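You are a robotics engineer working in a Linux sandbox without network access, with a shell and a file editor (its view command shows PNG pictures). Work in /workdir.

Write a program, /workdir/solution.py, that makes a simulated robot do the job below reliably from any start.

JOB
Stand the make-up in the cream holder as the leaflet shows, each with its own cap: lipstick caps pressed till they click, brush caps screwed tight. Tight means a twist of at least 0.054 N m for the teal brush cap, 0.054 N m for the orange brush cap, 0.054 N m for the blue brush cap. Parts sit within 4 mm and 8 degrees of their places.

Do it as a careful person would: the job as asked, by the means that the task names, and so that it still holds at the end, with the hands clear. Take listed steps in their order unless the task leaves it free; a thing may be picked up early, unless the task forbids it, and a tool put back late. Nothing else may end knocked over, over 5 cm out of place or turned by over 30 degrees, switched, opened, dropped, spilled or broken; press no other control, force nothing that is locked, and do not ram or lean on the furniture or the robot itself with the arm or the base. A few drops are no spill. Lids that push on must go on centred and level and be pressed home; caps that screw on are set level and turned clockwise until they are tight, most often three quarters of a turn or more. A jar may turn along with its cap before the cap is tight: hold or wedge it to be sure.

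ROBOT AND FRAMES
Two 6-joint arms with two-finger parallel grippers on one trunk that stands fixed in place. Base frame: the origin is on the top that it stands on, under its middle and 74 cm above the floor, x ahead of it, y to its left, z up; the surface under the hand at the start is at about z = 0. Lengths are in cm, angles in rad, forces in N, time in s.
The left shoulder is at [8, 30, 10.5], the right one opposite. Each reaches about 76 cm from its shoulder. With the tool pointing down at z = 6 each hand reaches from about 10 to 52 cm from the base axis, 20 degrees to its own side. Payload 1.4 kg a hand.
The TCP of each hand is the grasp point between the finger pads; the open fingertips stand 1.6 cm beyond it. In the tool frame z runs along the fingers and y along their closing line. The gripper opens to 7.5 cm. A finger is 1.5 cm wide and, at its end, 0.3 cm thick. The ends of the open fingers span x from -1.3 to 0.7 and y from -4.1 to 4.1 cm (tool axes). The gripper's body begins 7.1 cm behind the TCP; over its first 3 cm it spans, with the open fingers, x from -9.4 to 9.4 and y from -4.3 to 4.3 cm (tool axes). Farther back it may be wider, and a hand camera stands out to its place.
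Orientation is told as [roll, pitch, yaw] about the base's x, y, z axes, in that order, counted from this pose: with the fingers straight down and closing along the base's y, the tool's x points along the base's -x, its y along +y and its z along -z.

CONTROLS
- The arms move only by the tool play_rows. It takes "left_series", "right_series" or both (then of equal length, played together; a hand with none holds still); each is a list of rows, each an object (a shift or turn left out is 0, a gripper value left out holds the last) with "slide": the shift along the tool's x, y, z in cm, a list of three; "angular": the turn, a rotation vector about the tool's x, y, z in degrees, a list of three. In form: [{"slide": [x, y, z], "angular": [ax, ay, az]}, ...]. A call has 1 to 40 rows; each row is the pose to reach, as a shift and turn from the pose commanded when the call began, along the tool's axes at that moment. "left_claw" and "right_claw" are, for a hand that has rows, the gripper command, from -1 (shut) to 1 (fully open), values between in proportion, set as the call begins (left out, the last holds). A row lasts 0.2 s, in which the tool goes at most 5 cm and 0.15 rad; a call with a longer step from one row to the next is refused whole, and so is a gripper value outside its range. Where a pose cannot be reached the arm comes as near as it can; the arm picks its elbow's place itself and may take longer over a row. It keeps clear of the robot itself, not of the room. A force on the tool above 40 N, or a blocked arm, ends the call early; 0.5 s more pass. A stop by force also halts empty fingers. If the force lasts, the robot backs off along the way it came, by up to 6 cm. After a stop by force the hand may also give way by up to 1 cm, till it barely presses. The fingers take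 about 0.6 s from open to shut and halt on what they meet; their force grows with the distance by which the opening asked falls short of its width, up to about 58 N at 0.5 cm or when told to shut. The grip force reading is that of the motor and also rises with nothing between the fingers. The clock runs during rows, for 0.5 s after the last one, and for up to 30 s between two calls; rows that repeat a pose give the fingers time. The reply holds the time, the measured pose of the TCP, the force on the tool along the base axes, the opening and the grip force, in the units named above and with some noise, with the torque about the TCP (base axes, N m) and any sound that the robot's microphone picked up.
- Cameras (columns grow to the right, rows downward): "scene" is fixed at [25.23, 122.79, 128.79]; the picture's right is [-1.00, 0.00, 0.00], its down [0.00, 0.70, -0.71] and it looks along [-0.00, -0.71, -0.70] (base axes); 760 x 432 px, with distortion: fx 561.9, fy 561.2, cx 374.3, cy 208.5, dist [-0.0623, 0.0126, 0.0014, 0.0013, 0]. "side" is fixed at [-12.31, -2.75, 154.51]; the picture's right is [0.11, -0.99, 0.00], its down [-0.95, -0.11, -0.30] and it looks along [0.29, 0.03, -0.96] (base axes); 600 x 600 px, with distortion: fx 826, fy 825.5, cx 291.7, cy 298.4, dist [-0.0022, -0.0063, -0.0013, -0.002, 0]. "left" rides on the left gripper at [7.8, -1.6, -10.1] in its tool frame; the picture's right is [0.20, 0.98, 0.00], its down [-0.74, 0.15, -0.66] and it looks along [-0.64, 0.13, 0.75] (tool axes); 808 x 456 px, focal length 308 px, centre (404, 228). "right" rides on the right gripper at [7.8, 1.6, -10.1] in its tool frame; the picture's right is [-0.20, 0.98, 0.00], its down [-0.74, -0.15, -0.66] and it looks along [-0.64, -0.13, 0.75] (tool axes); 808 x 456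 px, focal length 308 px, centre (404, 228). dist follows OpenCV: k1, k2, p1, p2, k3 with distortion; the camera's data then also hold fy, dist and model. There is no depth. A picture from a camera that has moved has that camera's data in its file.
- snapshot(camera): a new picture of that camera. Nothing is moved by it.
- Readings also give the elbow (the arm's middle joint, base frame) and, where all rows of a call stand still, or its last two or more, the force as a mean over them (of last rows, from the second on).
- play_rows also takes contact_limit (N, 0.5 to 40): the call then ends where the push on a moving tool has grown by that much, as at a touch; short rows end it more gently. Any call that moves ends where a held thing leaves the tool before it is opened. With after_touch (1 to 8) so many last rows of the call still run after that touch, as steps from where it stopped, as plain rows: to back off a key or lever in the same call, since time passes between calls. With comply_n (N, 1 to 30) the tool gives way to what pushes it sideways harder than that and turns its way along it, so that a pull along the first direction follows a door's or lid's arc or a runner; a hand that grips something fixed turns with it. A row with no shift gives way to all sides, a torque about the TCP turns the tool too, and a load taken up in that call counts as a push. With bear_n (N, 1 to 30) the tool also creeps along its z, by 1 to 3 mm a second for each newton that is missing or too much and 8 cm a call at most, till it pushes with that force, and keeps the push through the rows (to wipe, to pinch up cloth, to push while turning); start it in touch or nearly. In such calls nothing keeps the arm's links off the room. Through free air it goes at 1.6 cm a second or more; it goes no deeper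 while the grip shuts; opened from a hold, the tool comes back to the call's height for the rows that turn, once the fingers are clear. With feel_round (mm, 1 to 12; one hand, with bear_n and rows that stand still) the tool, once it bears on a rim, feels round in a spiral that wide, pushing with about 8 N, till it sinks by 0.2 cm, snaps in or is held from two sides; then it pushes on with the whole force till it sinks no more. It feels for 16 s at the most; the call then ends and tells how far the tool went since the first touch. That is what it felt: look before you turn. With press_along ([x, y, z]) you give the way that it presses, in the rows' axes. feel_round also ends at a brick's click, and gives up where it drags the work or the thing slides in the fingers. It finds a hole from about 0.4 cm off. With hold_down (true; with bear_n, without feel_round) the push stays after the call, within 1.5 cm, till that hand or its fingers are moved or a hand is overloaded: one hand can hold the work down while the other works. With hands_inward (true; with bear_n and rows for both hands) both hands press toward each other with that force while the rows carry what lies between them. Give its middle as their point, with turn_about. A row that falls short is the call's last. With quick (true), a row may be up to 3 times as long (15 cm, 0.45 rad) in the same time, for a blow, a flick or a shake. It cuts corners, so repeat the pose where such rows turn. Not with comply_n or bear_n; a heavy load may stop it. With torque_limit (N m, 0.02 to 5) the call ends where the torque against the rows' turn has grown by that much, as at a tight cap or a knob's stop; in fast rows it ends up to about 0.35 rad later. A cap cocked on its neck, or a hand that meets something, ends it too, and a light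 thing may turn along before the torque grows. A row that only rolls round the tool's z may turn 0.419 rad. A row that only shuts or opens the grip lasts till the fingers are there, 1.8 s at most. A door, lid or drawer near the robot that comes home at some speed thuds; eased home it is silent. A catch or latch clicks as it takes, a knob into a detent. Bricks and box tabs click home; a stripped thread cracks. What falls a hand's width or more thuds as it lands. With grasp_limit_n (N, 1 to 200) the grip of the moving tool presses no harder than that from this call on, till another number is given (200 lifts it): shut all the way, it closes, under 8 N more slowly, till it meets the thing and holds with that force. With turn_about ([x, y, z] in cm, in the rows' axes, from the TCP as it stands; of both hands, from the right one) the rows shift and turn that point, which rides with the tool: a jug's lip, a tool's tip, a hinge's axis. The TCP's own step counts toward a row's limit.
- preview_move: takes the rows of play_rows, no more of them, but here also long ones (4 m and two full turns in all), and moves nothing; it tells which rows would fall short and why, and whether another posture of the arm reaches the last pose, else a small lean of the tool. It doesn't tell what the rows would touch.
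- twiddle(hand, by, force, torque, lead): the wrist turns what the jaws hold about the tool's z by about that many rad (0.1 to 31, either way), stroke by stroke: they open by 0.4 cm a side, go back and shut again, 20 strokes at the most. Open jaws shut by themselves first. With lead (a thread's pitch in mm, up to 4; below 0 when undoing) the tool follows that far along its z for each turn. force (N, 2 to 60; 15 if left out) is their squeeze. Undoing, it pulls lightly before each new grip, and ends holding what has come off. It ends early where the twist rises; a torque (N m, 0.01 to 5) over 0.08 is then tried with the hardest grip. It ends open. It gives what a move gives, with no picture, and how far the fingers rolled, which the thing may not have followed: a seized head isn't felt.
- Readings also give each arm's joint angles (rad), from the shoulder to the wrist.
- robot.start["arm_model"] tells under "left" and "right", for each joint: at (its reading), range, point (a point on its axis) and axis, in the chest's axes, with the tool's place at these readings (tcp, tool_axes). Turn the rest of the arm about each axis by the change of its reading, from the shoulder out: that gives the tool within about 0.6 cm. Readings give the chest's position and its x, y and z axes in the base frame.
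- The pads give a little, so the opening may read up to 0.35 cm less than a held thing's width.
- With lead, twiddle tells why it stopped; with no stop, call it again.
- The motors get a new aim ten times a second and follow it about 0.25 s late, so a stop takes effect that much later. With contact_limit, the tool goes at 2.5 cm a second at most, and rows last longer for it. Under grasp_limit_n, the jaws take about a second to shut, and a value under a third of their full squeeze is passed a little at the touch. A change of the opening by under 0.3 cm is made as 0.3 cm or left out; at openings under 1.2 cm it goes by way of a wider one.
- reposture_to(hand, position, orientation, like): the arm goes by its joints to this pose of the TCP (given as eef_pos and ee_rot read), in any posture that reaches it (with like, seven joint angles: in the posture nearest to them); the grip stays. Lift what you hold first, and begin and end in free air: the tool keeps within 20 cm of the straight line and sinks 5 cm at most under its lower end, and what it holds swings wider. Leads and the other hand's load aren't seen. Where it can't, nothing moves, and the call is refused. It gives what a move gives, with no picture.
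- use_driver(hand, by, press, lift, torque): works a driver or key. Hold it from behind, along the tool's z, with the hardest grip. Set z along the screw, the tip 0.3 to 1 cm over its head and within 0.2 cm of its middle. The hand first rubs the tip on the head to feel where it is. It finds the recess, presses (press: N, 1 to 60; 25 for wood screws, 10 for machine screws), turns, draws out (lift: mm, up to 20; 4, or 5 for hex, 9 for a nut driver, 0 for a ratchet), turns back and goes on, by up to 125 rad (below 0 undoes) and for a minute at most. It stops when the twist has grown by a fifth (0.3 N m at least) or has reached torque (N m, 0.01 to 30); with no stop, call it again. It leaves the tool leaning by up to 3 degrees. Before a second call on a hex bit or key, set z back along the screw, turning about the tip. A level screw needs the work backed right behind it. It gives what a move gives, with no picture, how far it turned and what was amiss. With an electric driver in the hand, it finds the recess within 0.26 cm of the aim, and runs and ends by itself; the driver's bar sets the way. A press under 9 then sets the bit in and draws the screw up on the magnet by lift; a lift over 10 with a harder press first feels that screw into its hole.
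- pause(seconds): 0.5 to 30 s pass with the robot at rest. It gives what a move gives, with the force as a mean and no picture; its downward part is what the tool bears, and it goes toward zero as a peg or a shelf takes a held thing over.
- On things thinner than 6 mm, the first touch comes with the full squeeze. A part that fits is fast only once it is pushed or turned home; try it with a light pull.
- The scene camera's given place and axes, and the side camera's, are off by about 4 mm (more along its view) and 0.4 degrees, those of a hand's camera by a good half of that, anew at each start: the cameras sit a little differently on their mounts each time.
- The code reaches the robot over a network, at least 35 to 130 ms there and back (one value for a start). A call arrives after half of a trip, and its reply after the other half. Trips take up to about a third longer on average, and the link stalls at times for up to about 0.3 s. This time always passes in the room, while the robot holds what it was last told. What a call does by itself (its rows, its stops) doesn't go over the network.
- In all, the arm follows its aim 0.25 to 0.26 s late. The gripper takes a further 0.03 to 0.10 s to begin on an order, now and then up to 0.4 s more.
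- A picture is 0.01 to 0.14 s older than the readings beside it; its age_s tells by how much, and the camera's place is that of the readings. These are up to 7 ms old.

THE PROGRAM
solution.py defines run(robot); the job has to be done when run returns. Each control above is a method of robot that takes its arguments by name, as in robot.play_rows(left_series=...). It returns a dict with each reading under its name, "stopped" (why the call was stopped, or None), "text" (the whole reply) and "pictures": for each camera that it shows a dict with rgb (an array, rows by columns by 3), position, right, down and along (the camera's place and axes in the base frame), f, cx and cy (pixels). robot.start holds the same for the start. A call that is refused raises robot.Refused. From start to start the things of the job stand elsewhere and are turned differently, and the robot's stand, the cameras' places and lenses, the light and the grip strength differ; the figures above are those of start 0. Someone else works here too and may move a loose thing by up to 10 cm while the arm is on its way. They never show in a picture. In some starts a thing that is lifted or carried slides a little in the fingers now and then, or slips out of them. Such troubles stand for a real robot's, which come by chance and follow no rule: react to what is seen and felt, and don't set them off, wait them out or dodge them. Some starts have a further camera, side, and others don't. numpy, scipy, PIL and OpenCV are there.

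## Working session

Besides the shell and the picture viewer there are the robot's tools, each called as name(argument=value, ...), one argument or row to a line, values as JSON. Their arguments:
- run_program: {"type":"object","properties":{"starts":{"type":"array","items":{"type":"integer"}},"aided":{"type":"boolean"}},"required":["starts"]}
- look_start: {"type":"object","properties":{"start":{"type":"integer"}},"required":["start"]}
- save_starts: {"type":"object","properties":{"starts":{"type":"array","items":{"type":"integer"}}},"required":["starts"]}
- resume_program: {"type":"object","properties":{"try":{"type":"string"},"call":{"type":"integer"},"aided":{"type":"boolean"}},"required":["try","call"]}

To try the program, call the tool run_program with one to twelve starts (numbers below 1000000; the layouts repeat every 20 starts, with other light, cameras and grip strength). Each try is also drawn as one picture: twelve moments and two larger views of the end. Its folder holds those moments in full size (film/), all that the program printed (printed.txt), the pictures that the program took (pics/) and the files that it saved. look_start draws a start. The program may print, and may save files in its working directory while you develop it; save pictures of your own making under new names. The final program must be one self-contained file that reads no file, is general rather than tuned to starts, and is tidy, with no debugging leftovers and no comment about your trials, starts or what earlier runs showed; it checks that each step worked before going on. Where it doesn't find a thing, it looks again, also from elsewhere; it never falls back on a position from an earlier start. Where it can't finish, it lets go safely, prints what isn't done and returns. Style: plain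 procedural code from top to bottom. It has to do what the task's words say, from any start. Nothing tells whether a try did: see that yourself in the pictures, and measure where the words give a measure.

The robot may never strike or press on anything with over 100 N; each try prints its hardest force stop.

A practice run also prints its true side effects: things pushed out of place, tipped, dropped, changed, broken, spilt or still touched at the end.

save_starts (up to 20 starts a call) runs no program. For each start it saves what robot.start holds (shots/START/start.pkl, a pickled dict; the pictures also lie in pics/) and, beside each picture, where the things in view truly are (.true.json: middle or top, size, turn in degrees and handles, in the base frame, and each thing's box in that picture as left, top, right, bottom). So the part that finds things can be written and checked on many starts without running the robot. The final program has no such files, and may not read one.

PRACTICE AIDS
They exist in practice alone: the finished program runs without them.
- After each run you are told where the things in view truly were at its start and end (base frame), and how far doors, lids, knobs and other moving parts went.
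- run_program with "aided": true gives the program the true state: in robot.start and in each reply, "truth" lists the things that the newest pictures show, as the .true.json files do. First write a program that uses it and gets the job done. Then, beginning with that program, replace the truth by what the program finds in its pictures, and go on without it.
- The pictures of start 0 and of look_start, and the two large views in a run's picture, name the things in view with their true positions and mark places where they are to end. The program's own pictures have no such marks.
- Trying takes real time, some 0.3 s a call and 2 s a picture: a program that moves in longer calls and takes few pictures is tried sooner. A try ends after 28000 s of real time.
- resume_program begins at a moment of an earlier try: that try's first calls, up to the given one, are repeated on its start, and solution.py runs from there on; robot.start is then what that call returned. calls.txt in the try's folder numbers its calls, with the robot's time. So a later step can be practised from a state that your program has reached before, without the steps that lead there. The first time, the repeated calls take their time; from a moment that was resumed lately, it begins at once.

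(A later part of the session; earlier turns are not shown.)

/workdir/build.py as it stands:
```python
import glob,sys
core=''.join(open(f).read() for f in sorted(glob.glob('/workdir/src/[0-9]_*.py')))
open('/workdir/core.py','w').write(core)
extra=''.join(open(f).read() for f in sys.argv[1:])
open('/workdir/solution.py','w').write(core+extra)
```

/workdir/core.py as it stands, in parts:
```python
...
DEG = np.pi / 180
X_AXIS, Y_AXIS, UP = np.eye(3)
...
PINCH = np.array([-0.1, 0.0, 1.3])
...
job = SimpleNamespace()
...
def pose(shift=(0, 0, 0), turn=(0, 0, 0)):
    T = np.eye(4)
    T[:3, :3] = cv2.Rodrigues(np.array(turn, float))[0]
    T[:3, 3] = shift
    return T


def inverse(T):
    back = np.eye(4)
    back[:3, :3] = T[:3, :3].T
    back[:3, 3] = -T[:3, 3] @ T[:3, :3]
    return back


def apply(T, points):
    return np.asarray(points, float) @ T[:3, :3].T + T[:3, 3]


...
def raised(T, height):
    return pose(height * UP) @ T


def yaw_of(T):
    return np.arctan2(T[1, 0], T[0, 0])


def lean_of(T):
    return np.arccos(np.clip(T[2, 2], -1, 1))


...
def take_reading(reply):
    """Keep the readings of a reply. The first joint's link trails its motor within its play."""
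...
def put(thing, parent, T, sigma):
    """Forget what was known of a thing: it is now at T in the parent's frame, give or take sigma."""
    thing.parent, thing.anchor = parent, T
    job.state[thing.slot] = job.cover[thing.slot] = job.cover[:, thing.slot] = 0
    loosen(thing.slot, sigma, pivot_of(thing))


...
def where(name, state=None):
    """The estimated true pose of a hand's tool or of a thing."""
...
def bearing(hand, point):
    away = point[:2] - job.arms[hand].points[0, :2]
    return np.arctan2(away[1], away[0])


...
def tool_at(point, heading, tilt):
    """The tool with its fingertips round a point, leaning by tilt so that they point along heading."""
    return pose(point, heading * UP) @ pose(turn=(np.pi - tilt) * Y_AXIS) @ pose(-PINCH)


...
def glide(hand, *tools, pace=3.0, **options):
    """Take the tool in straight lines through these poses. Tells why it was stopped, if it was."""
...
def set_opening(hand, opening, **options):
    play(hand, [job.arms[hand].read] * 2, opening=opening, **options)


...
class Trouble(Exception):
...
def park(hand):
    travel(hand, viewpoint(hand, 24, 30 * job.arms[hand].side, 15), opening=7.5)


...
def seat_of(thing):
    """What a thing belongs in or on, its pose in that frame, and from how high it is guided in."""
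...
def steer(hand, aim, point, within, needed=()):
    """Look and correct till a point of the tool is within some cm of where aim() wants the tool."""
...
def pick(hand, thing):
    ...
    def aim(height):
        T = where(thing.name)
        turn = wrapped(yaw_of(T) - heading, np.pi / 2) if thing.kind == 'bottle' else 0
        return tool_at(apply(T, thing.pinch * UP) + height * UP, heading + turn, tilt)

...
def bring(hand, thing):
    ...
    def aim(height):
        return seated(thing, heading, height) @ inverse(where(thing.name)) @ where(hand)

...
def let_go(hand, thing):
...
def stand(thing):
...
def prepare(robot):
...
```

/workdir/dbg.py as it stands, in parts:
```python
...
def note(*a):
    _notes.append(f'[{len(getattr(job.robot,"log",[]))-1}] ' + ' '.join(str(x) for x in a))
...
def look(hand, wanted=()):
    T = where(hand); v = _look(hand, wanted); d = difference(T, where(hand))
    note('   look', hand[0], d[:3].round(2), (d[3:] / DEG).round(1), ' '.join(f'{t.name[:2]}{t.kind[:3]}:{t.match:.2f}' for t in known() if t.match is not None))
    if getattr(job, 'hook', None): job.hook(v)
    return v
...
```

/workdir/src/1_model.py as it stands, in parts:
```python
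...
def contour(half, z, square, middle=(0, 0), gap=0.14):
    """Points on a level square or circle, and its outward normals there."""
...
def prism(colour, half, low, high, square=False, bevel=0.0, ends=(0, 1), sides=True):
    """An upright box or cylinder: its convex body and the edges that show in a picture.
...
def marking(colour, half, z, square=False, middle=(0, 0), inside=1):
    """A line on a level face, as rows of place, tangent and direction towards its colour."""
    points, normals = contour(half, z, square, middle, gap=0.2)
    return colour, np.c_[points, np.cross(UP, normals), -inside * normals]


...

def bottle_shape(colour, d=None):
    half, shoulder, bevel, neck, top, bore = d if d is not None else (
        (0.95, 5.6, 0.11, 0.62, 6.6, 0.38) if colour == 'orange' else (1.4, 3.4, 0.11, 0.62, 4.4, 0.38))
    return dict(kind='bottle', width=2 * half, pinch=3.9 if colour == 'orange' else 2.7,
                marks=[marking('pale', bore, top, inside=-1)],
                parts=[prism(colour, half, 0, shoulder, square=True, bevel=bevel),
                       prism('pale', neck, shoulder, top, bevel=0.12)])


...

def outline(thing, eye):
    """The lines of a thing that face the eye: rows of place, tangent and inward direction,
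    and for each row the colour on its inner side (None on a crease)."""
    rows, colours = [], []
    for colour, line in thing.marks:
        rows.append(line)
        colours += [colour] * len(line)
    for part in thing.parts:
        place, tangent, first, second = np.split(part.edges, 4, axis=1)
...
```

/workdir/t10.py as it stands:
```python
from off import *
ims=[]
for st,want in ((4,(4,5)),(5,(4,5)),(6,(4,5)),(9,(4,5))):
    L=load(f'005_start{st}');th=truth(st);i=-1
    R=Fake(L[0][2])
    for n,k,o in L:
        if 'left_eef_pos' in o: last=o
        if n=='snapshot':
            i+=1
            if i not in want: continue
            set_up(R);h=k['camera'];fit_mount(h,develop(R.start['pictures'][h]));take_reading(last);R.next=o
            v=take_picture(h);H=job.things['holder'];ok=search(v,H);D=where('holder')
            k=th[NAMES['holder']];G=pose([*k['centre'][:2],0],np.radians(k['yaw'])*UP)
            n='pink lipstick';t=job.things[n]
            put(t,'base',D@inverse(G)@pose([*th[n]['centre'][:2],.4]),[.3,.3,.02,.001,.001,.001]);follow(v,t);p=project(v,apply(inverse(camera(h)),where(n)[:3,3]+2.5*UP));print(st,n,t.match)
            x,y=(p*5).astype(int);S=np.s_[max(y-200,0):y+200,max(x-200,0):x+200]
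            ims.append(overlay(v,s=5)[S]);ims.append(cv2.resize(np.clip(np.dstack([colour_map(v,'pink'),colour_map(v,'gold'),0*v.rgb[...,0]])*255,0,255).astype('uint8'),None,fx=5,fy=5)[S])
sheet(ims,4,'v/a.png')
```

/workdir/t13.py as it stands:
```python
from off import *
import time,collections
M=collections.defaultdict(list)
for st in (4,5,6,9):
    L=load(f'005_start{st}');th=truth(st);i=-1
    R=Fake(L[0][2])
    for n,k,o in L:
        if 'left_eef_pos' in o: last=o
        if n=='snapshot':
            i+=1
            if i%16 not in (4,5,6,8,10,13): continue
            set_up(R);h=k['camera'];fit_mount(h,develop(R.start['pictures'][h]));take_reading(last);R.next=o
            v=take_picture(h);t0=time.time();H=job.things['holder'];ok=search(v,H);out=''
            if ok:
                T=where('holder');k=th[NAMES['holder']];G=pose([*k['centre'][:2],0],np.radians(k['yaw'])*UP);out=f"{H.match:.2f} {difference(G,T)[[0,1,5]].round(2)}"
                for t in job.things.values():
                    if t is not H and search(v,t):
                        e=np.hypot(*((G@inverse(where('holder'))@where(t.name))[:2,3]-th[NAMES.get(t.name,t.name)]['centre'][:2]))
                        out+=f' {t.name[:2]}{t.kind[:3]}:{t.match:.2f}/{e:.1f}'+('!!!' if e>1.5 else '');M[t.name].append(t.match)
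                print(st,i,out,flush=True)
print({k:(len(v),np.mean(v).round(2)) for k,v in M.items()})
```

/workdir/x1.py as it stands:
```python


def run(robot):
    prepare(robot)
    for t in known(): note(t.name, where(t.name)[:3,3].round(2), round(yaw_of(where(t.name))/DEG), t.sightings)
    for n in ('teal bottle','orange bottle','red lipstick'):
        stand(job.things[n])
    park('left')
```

View /workdir/v/a.png

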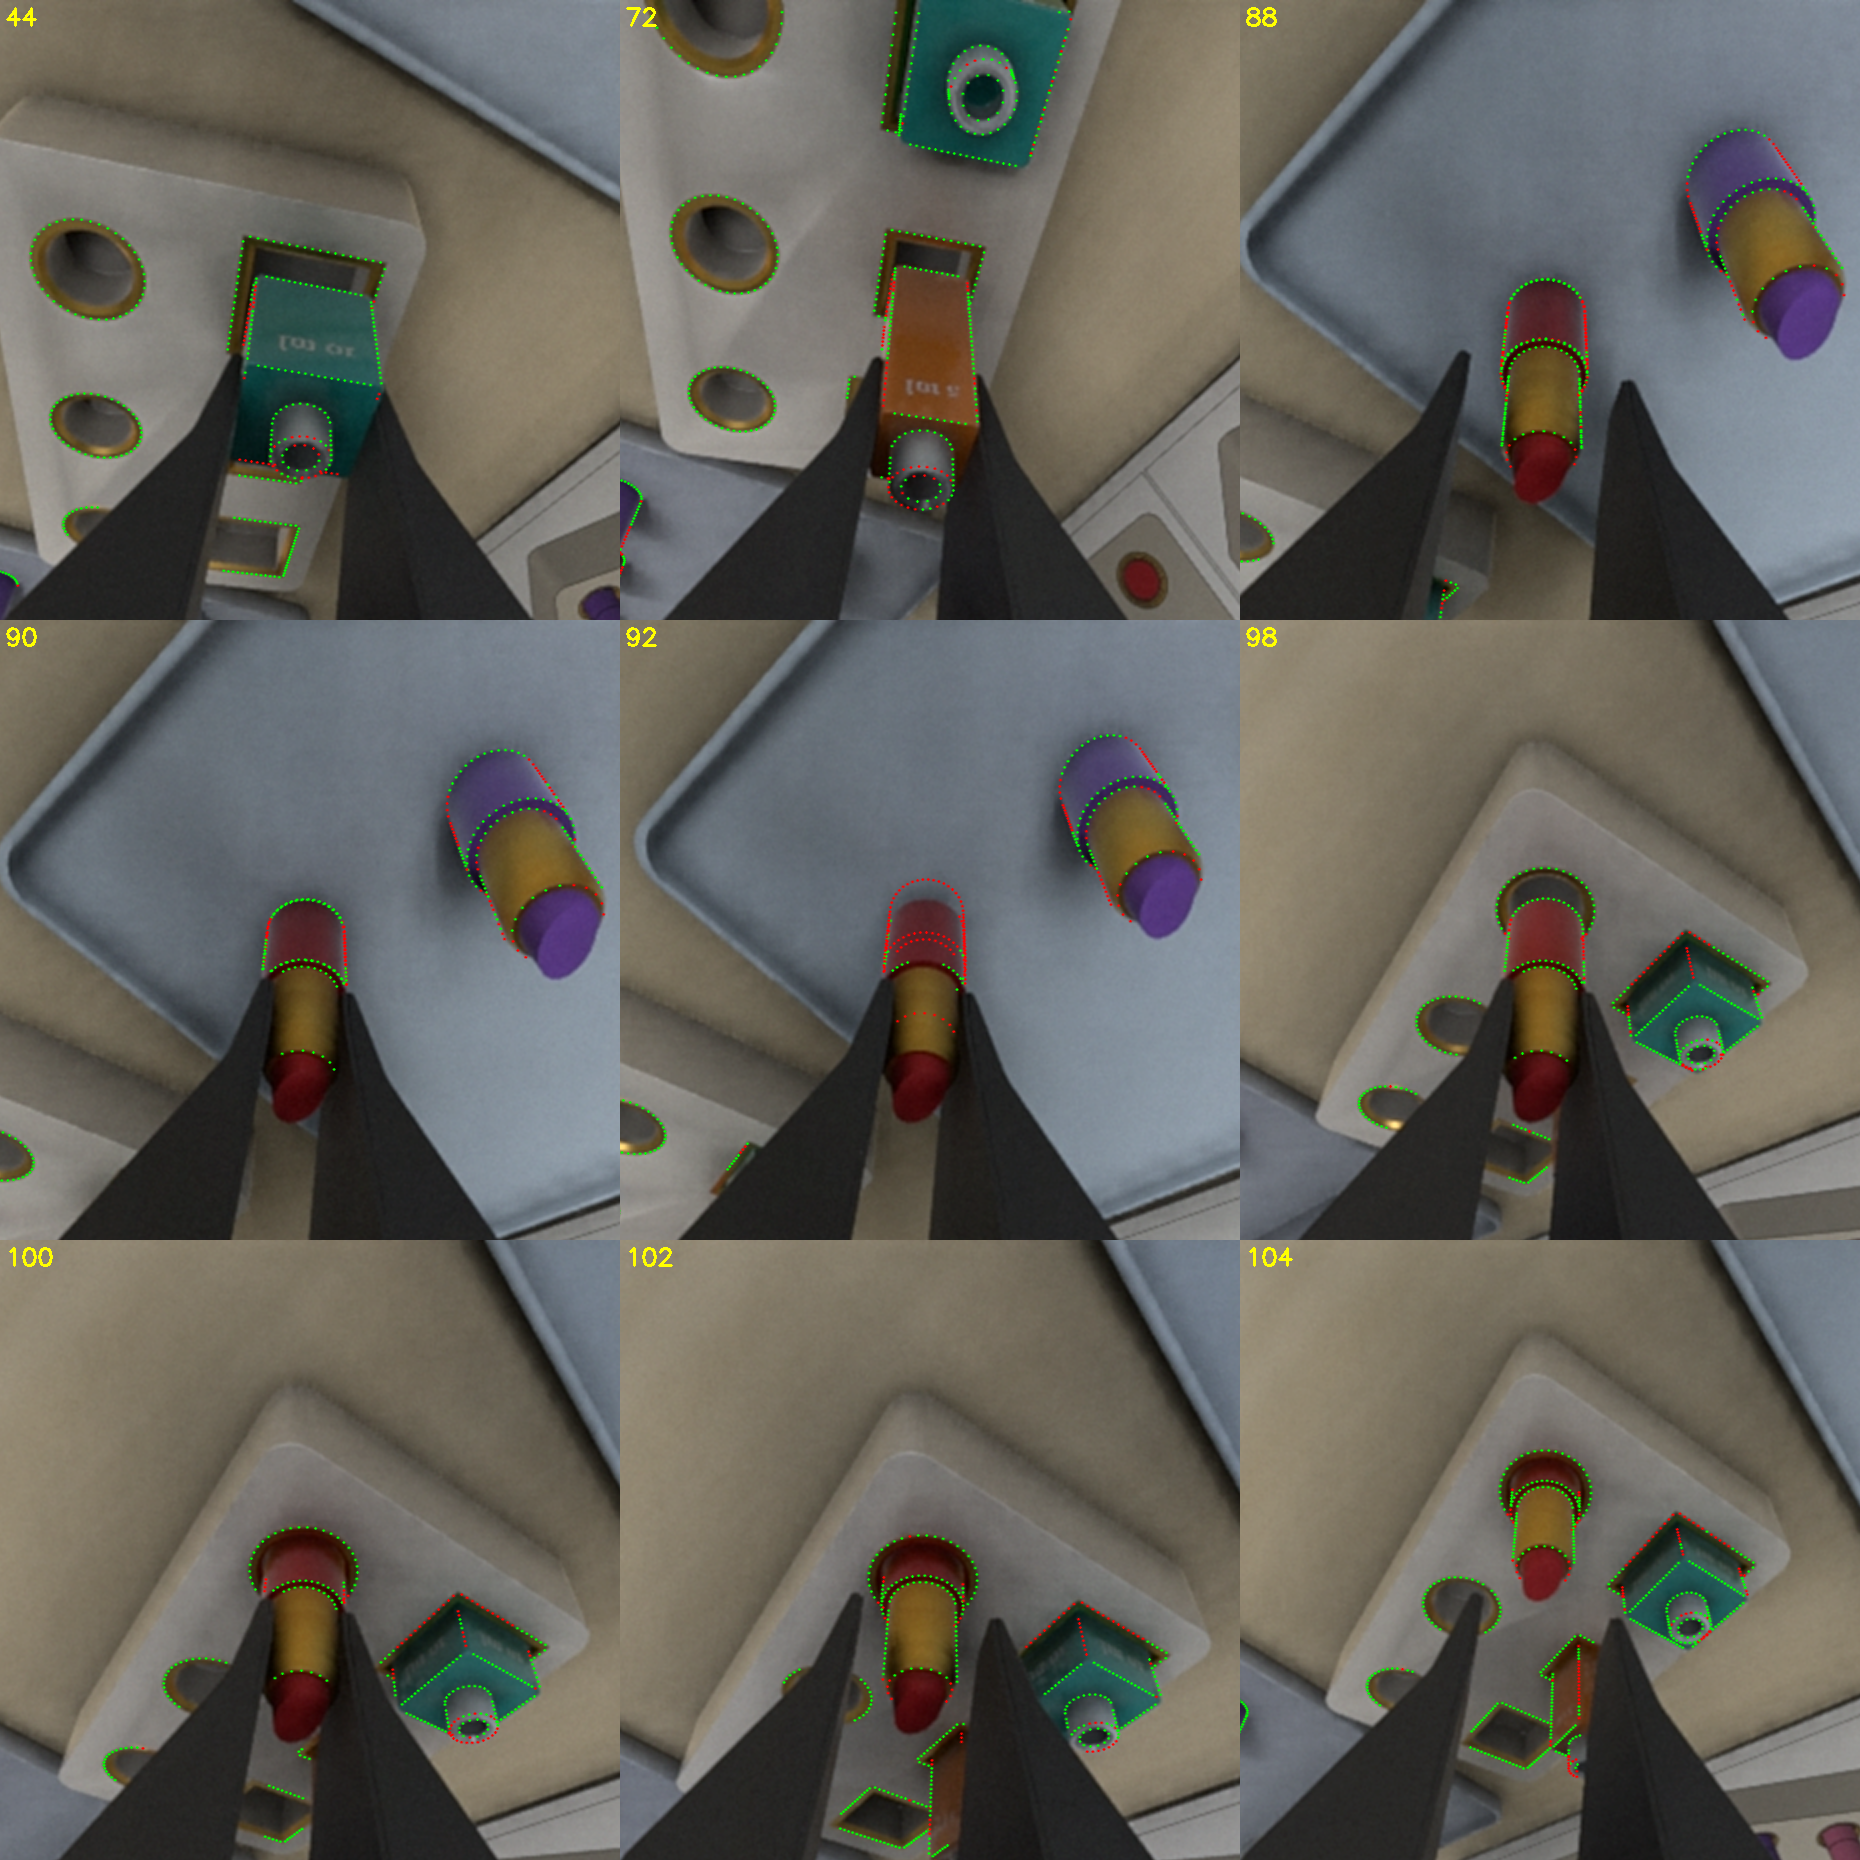

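```bash
cd /workdir && sed -i "s/ok=search(v,H);D=where('holder')/ok=search(v,H)\n            if not ok: continue\n            D=where('holder')/" t10.py && python t10.py
```

```text
4 pink lipstick 0.5483870967741935
4 pink lipstick 0.7978723404255319
5 pink lipstick 0.7027027027027027
6 pink lipstick 0.7582417582417582
9 pink lipstick 0.8555555555555555
9 pink lipstick 0.8229166666666666
```

View /workdir/v/a.png

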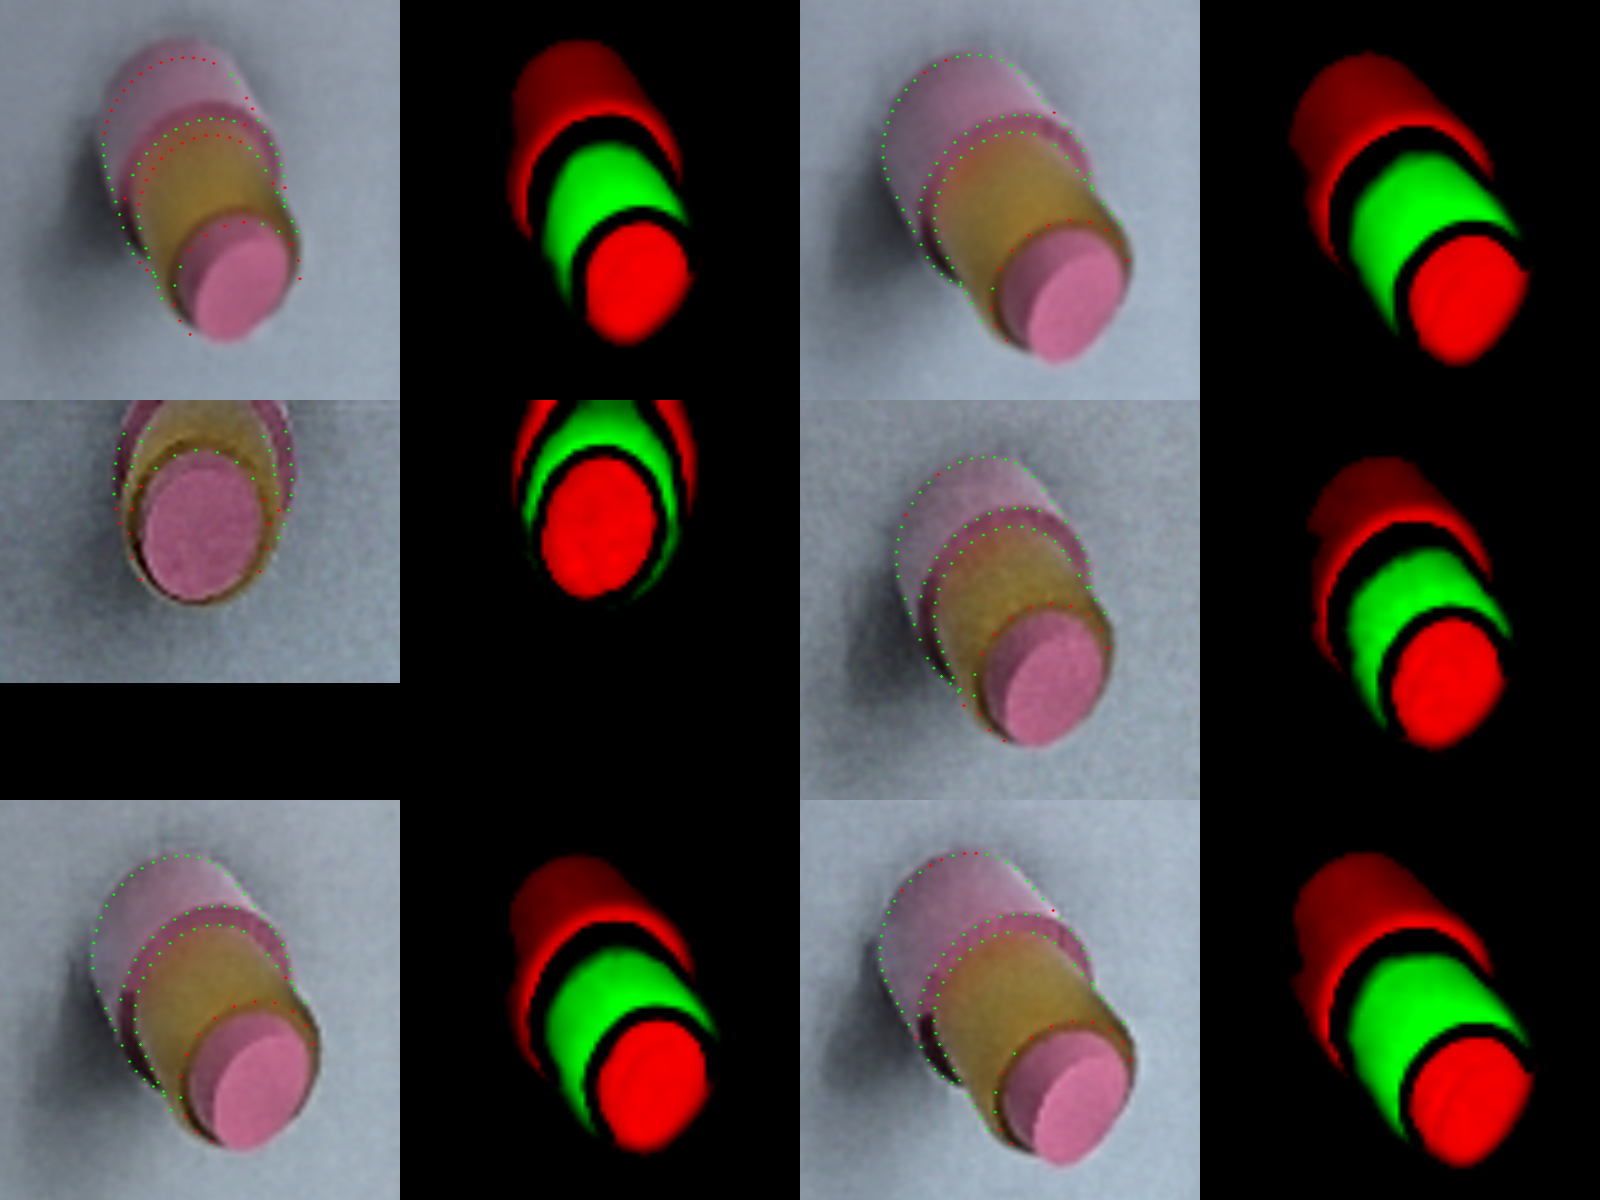

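```bash
cd /workdir && python - <<'E'
s=open('src/1_model.py').read()
a=s.index("def bottle_shape");b=s.index("def outline(")
s=s[:a]+'''def bottle_shape(colour):
    half, shoulder, pinch = (0.95, 5.6, 3.9) if colour == 'orange' else (1.4, 3.4, 2.6)
    return dict(kind='bottle', width=2 * half, pinch=pinch, marks=[marking('pale', 0.38, shoulder + 1, inside=-1)],
                parts=[prism(colour, half, 0, shoulder, square=True, bevel=0.11),
                       prism('pale', 0.62, shoulder, shoulder + 1, bevel=0.12)])


def lipstick_shape(colour):
    return dict(kind='lipstick', width=1.62, pinch=3.5,
                marks=[marking(None, 0.82, 2.6), marking(colour, 0.63 if colour == 'pink' else 0.7, 5.21)],
                parts=[prism(colour, 1.0, 0, 2.6, bevel=0.03), prism('gold', 0.81, 2.6, 5.2, ends=()),
                       prism(colour, 0.6, 5.2, 6.3, ends=(), sides=False)])


def lid_shape(colour):
    return dict(kind='lid', width=2.0, pinch=2.3, marks=[], parts=[prism(colour, 1.0, 0, 4.2, bevel=0.125)])


def brush_shape(colour):
    stem = 4.3 if colour == 'orange' else 2.1
    return dict(kind='brush', width=1.9, pinch=1.7, marks=[],
                parts=[prism(colour, 0.92, 0, 3.4, bevel=0.125),
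                       prism(None, 0.2, -stem, 0, ends=(), sides=False)])


'''+s[b:]
s=s.replace("points, normals = contour(half, z, square, middle, gap=0.2)","points, normals = contour(half, z, square, middle, gap=0.2 if half > 1 else 0.14)")
open('src/1_model.py','w').write(s)
E
python build.py x1.py dbg.py; python t13.py | cut -c1-200 | awk '/lip|\{/'
```

```text
4 4 0.94 [-0.12  0.03 -0.03] blbot:0.92/0.2 orbot:0.94/0.2 orbru:1.00/0.3 relip:0.83/0.1 pilip:0.95/0.1 pulip:0.73/0.0
4 5 0.95 [-0.2  -0.06 -0.03] tebot:0.85/0.1 orbot:0.90/0.2 relip:0.92/0.1 pilip:0.95/0.1 pulip:0.85/0.0
4 26 1.00 [0.16 0.54 0.01] relip:0.72/0.3 pilip:0.64/0.5 pulip:0.79/0.3
4 29 1.00 [0.2  0.52 0.01] relip:0.71/0.3 pilip:0.73/0.6 pulip:0.77/0.1
5 4 0.98 [-0.11 -0.38 -0.01] tebot:0.97/0.1 blbot:1.00/0.1 orbot:0.93/0.2 orbru:1.00/0.3 relip:0.92/0.0
5 26 1.00 [ 0.96 -0.07 -0.01] tebot:0.86/0.2 orbot:0.79/0.2 relip:0.72/0.4 pilip:0.65/0.3 pulip:0.71/0.5
5 29 1.00 [ 0.88 -0.07 -0.01] tebot:0.81/0.2 orbot:0.82/0.2 relip:0.69/0.3 pilip:0.66/0.3 pulip:0.61/0.5
6 4 0.90 [ 0.06 -0.28 -0.03] tebot:0.82/0.2 blbot:0.95/0.2 orbot:0.95/0.2 relip:0.94/0.2 pilip:0.93/0.2 pulip:0.77/0.2
6 26 1.00 [ 0.27 -0.05 -0.02] blbot:0.60/1.0 relip:0.83/0.4
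6 29 1.00 [ 0.26 -0.05 -0.02] tebot:0.64/0.2 blbot:0.62/0.2 relip:0.73/0.2 pilip:0.73/0.2
9 4 0.97 [ 0.44  0.07 -0.  ] blbot:0.95/0.2 orbot:0.91/0.2 relip:0.94/0.1 pilip:0.89/0.2 pulip:0.77/0.1
9 5 0.97 [ 0.3   0.01 -0.01] tebot:0.85/0.1 orbot:0.92/0.1 relip:0.89/0.0 pilip:0.90/0.1 pulip:0.83/0.1
{'blue bottle': (7, np.float64(0.86)), 'orange bottle': (15, np.float64(0.87)), 'orange brush cap': (11, np.float64(0.98)), 'red lipstick': (12, np.float64(0.82)), 'pink lipstick': (10, np.float64(0.8
```

```bash
cd /workdir && cat > x1.py <<'E'


def felt(hand):
    r=job.reply; return np.array(r[hand+'_wrist_force']), np.array(r[hand+'_torque']), r[hand+'_gripper_width'], r[hand+'_gripper_force']
def offs(t):
    owner, seat, _ = seat_of(t); T=inverse(where(owner)) @ where(t.name)
    return (T[:3,3]-seat[:3,3]).round(2), round(lean_of(T)/DEG,1)
def run(robot):
    prepare(robot)
    for n in ('teal bottle','blue bottle','red lipstick'):
        stand(job.things[n])
    park('left')
    h='right'
    for n in ('teal brush cap','blue brush cap'):
        t=job.things[n]
        pick(h,t); aim=bring(h,t)
        glide(h,aim(1.4),pace=0.5,contact_limit=8); steer(h,lambda:aim(1.4),apply(inverse(where(h))@where(n),[0,0,0]),0.06)
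        note('down',glide(h,aim(-0.4),pace=0.3,contact_limit=6),felt(h)); look(h); note('at',offs(t))
        if n[0]=='t':
            let_go(h,t)
            P=where(n)[:3,3]+t.pinch*UP; hd=bearing(h,P)
            glide(h,tool_at(P,hd,0),pace=1); steer(h,lambda:tool_at(where(n)[:3,3]+t.pinch*UP,hd,0),PINCH,0.08)
            for k in range(2):
                take_reading(robot.twiddle(hand=h,by=12,force=15,torque=0.075,lead=2)); note('tw',felt(h)); look(h); note('at',offs(t),yaw_of(where('holder'))/DEG)
        else:
            for stroke in range(5):
                c=where(n)[:3,3]; T0=where(h)
                for k in range(1,5):
                    glide(h,pose(c,-k*22*DEG*UP)@pose(-c)@T0)
                    note('turn',stroke,k,felt(h),where(h)[2,3].round(2))
                look(h); note('at',offs(t),yaw_of(where('holder'))/DEG)
                set_opening(h,2.9); put(t,'blue bottle',inverse(where('blue bottle'))@where(n),[.05,.05,.2,.02,.02,.001])
                glide(h,T0); look(h); note('open at',offs(t)); 
                set_opening(h,0); put(t,h,inverse(where(h))@where(n),[.05,.05,.1,.02,.02,.001])
            let_go(h,t)
        glide(h,raised(where(h),4))
    t=job.things['red lipstick cap']
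    pick(h,t); aim=bring(h,t)
    glide(h,aim(3.1),pace=0.5,contact_limit=8); steer(h,lambda:aim(3.1),apply(inverse(where(h))@where(t.name),[0,0,0]),0.06)
    note('down',glide(h,aim(0.5),pace=0.3,contact_limit=8),felt(h)); look(h); note('at',offs(t))
    for k in range(9):
        glide(h,raised(where(h),-0.25)); note('press',felt(h),offs(t))
    look(h); note('at',offs(t))
    let_go(h,t)
    park(h)
E
python build.py x1.py dbg.py
```

```text
(no output)
```

run_program(
  starts=[4],
)

```text
start 4: the program ran to its end; ended at 570 s after 267 calls; force stops 0; side effects: none; picture: runs/009_start4/film.png
truly, at the start (base frame, cm): cream make-up holder middle [32.1, -2.5, 1.5], turned -73.0 degrees; red lipstick middle [29.1, 13.5, 3.6], turned -89.0 degrees; pink lipstick middle [28.8, 24.3, 3.6], turned -89.0 degrees; purple lipstick middle [28.9, 18.9, 3.6], turned -89.0 degrees; teal nail varnish middle [37.9, 19.1, 2.6], turned -99.0 degrees; orange lip gloss middle [38.1, 13.7, 3.7], turned -87.0 degrees; blue nail varnish middle [37.8, 24.5, 2.6], turned -75.0 degrees; red lipstick cap middle [27.9, -24.1, 2.5], turned 91.0 degrees; pink lipstick cap middle [28.0, -29.5, 2.5], turned 91.0 degrees; purple lipstick cap middle [27.9, -18.7, 2.5], turned 91.0 degrees; teal brush cap middle [37.0, -29.4, 5.7], turned 91.0 degrees; orange brush cap middle [36.9, -18.6, 4.6], turned 91.0 degrees; blue brush cap middle [36.9, -24.0, 5.7], turned 91.0 degrees; grey cap tray middle [32.4, -24.0, 2.5], turned -89.0 degrees; blue make-up tray middle [33.4, 19.0, 0.7], turned -89.0 degrees; white laundry basket middle [29.3, 44.2, 3.0], turned 0.0 degrees
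truly, at the end (base frame, cm): cream make-up holder middle [32.1, -2.5, 1.5], turned -73.0 degrees; red lipstick middle [28.0, 1.9, 4.4], turned -105.0 degrees; pink lipstick middle [28.8, 24.3, 3.6], turned -89.0 degrees; purple lipstick middle [28.9, 18.9, 3.6], turned -89.0 degrees; teal nail varnish middle [33.0, 3.4, 3.4], turned -163.0 degrees; orange lip gloss middle [38.1, 13.7, 3.7], turned -87.0 degrees; blue nail varnish middle [36.3, -7.4, 3.9], turned -163.0 degrees; red lipstick cap middle [27.9, 1.9, 6.2], turned 131.0 degrees; pink lipstick cap middle [28.0, -29.5, 2.5], turned 91.0 degrees; purple lipstick cap middle [27.9, -18.7, 2.5], turned 91.0 degrees; teal brush cap middle [33.0, 3.4, 5.7], turned 44.0 degrees; orange brush cap middle [36.9, -18.6, 4.6], turned 91.0 degrees; blue brush cap middle [30.6, -2.8, 4.0], turned 32.0 degrees; grey cap tray middle [32.4, -24.0, 2.5], turned -89.0 degrees; blue make-up tray middle [33.4, 19.0, 0.7], turned -89.0 degrees; white laundry basket middle [29.3, 44.2, 3.0], turned 0.0 degrees
```

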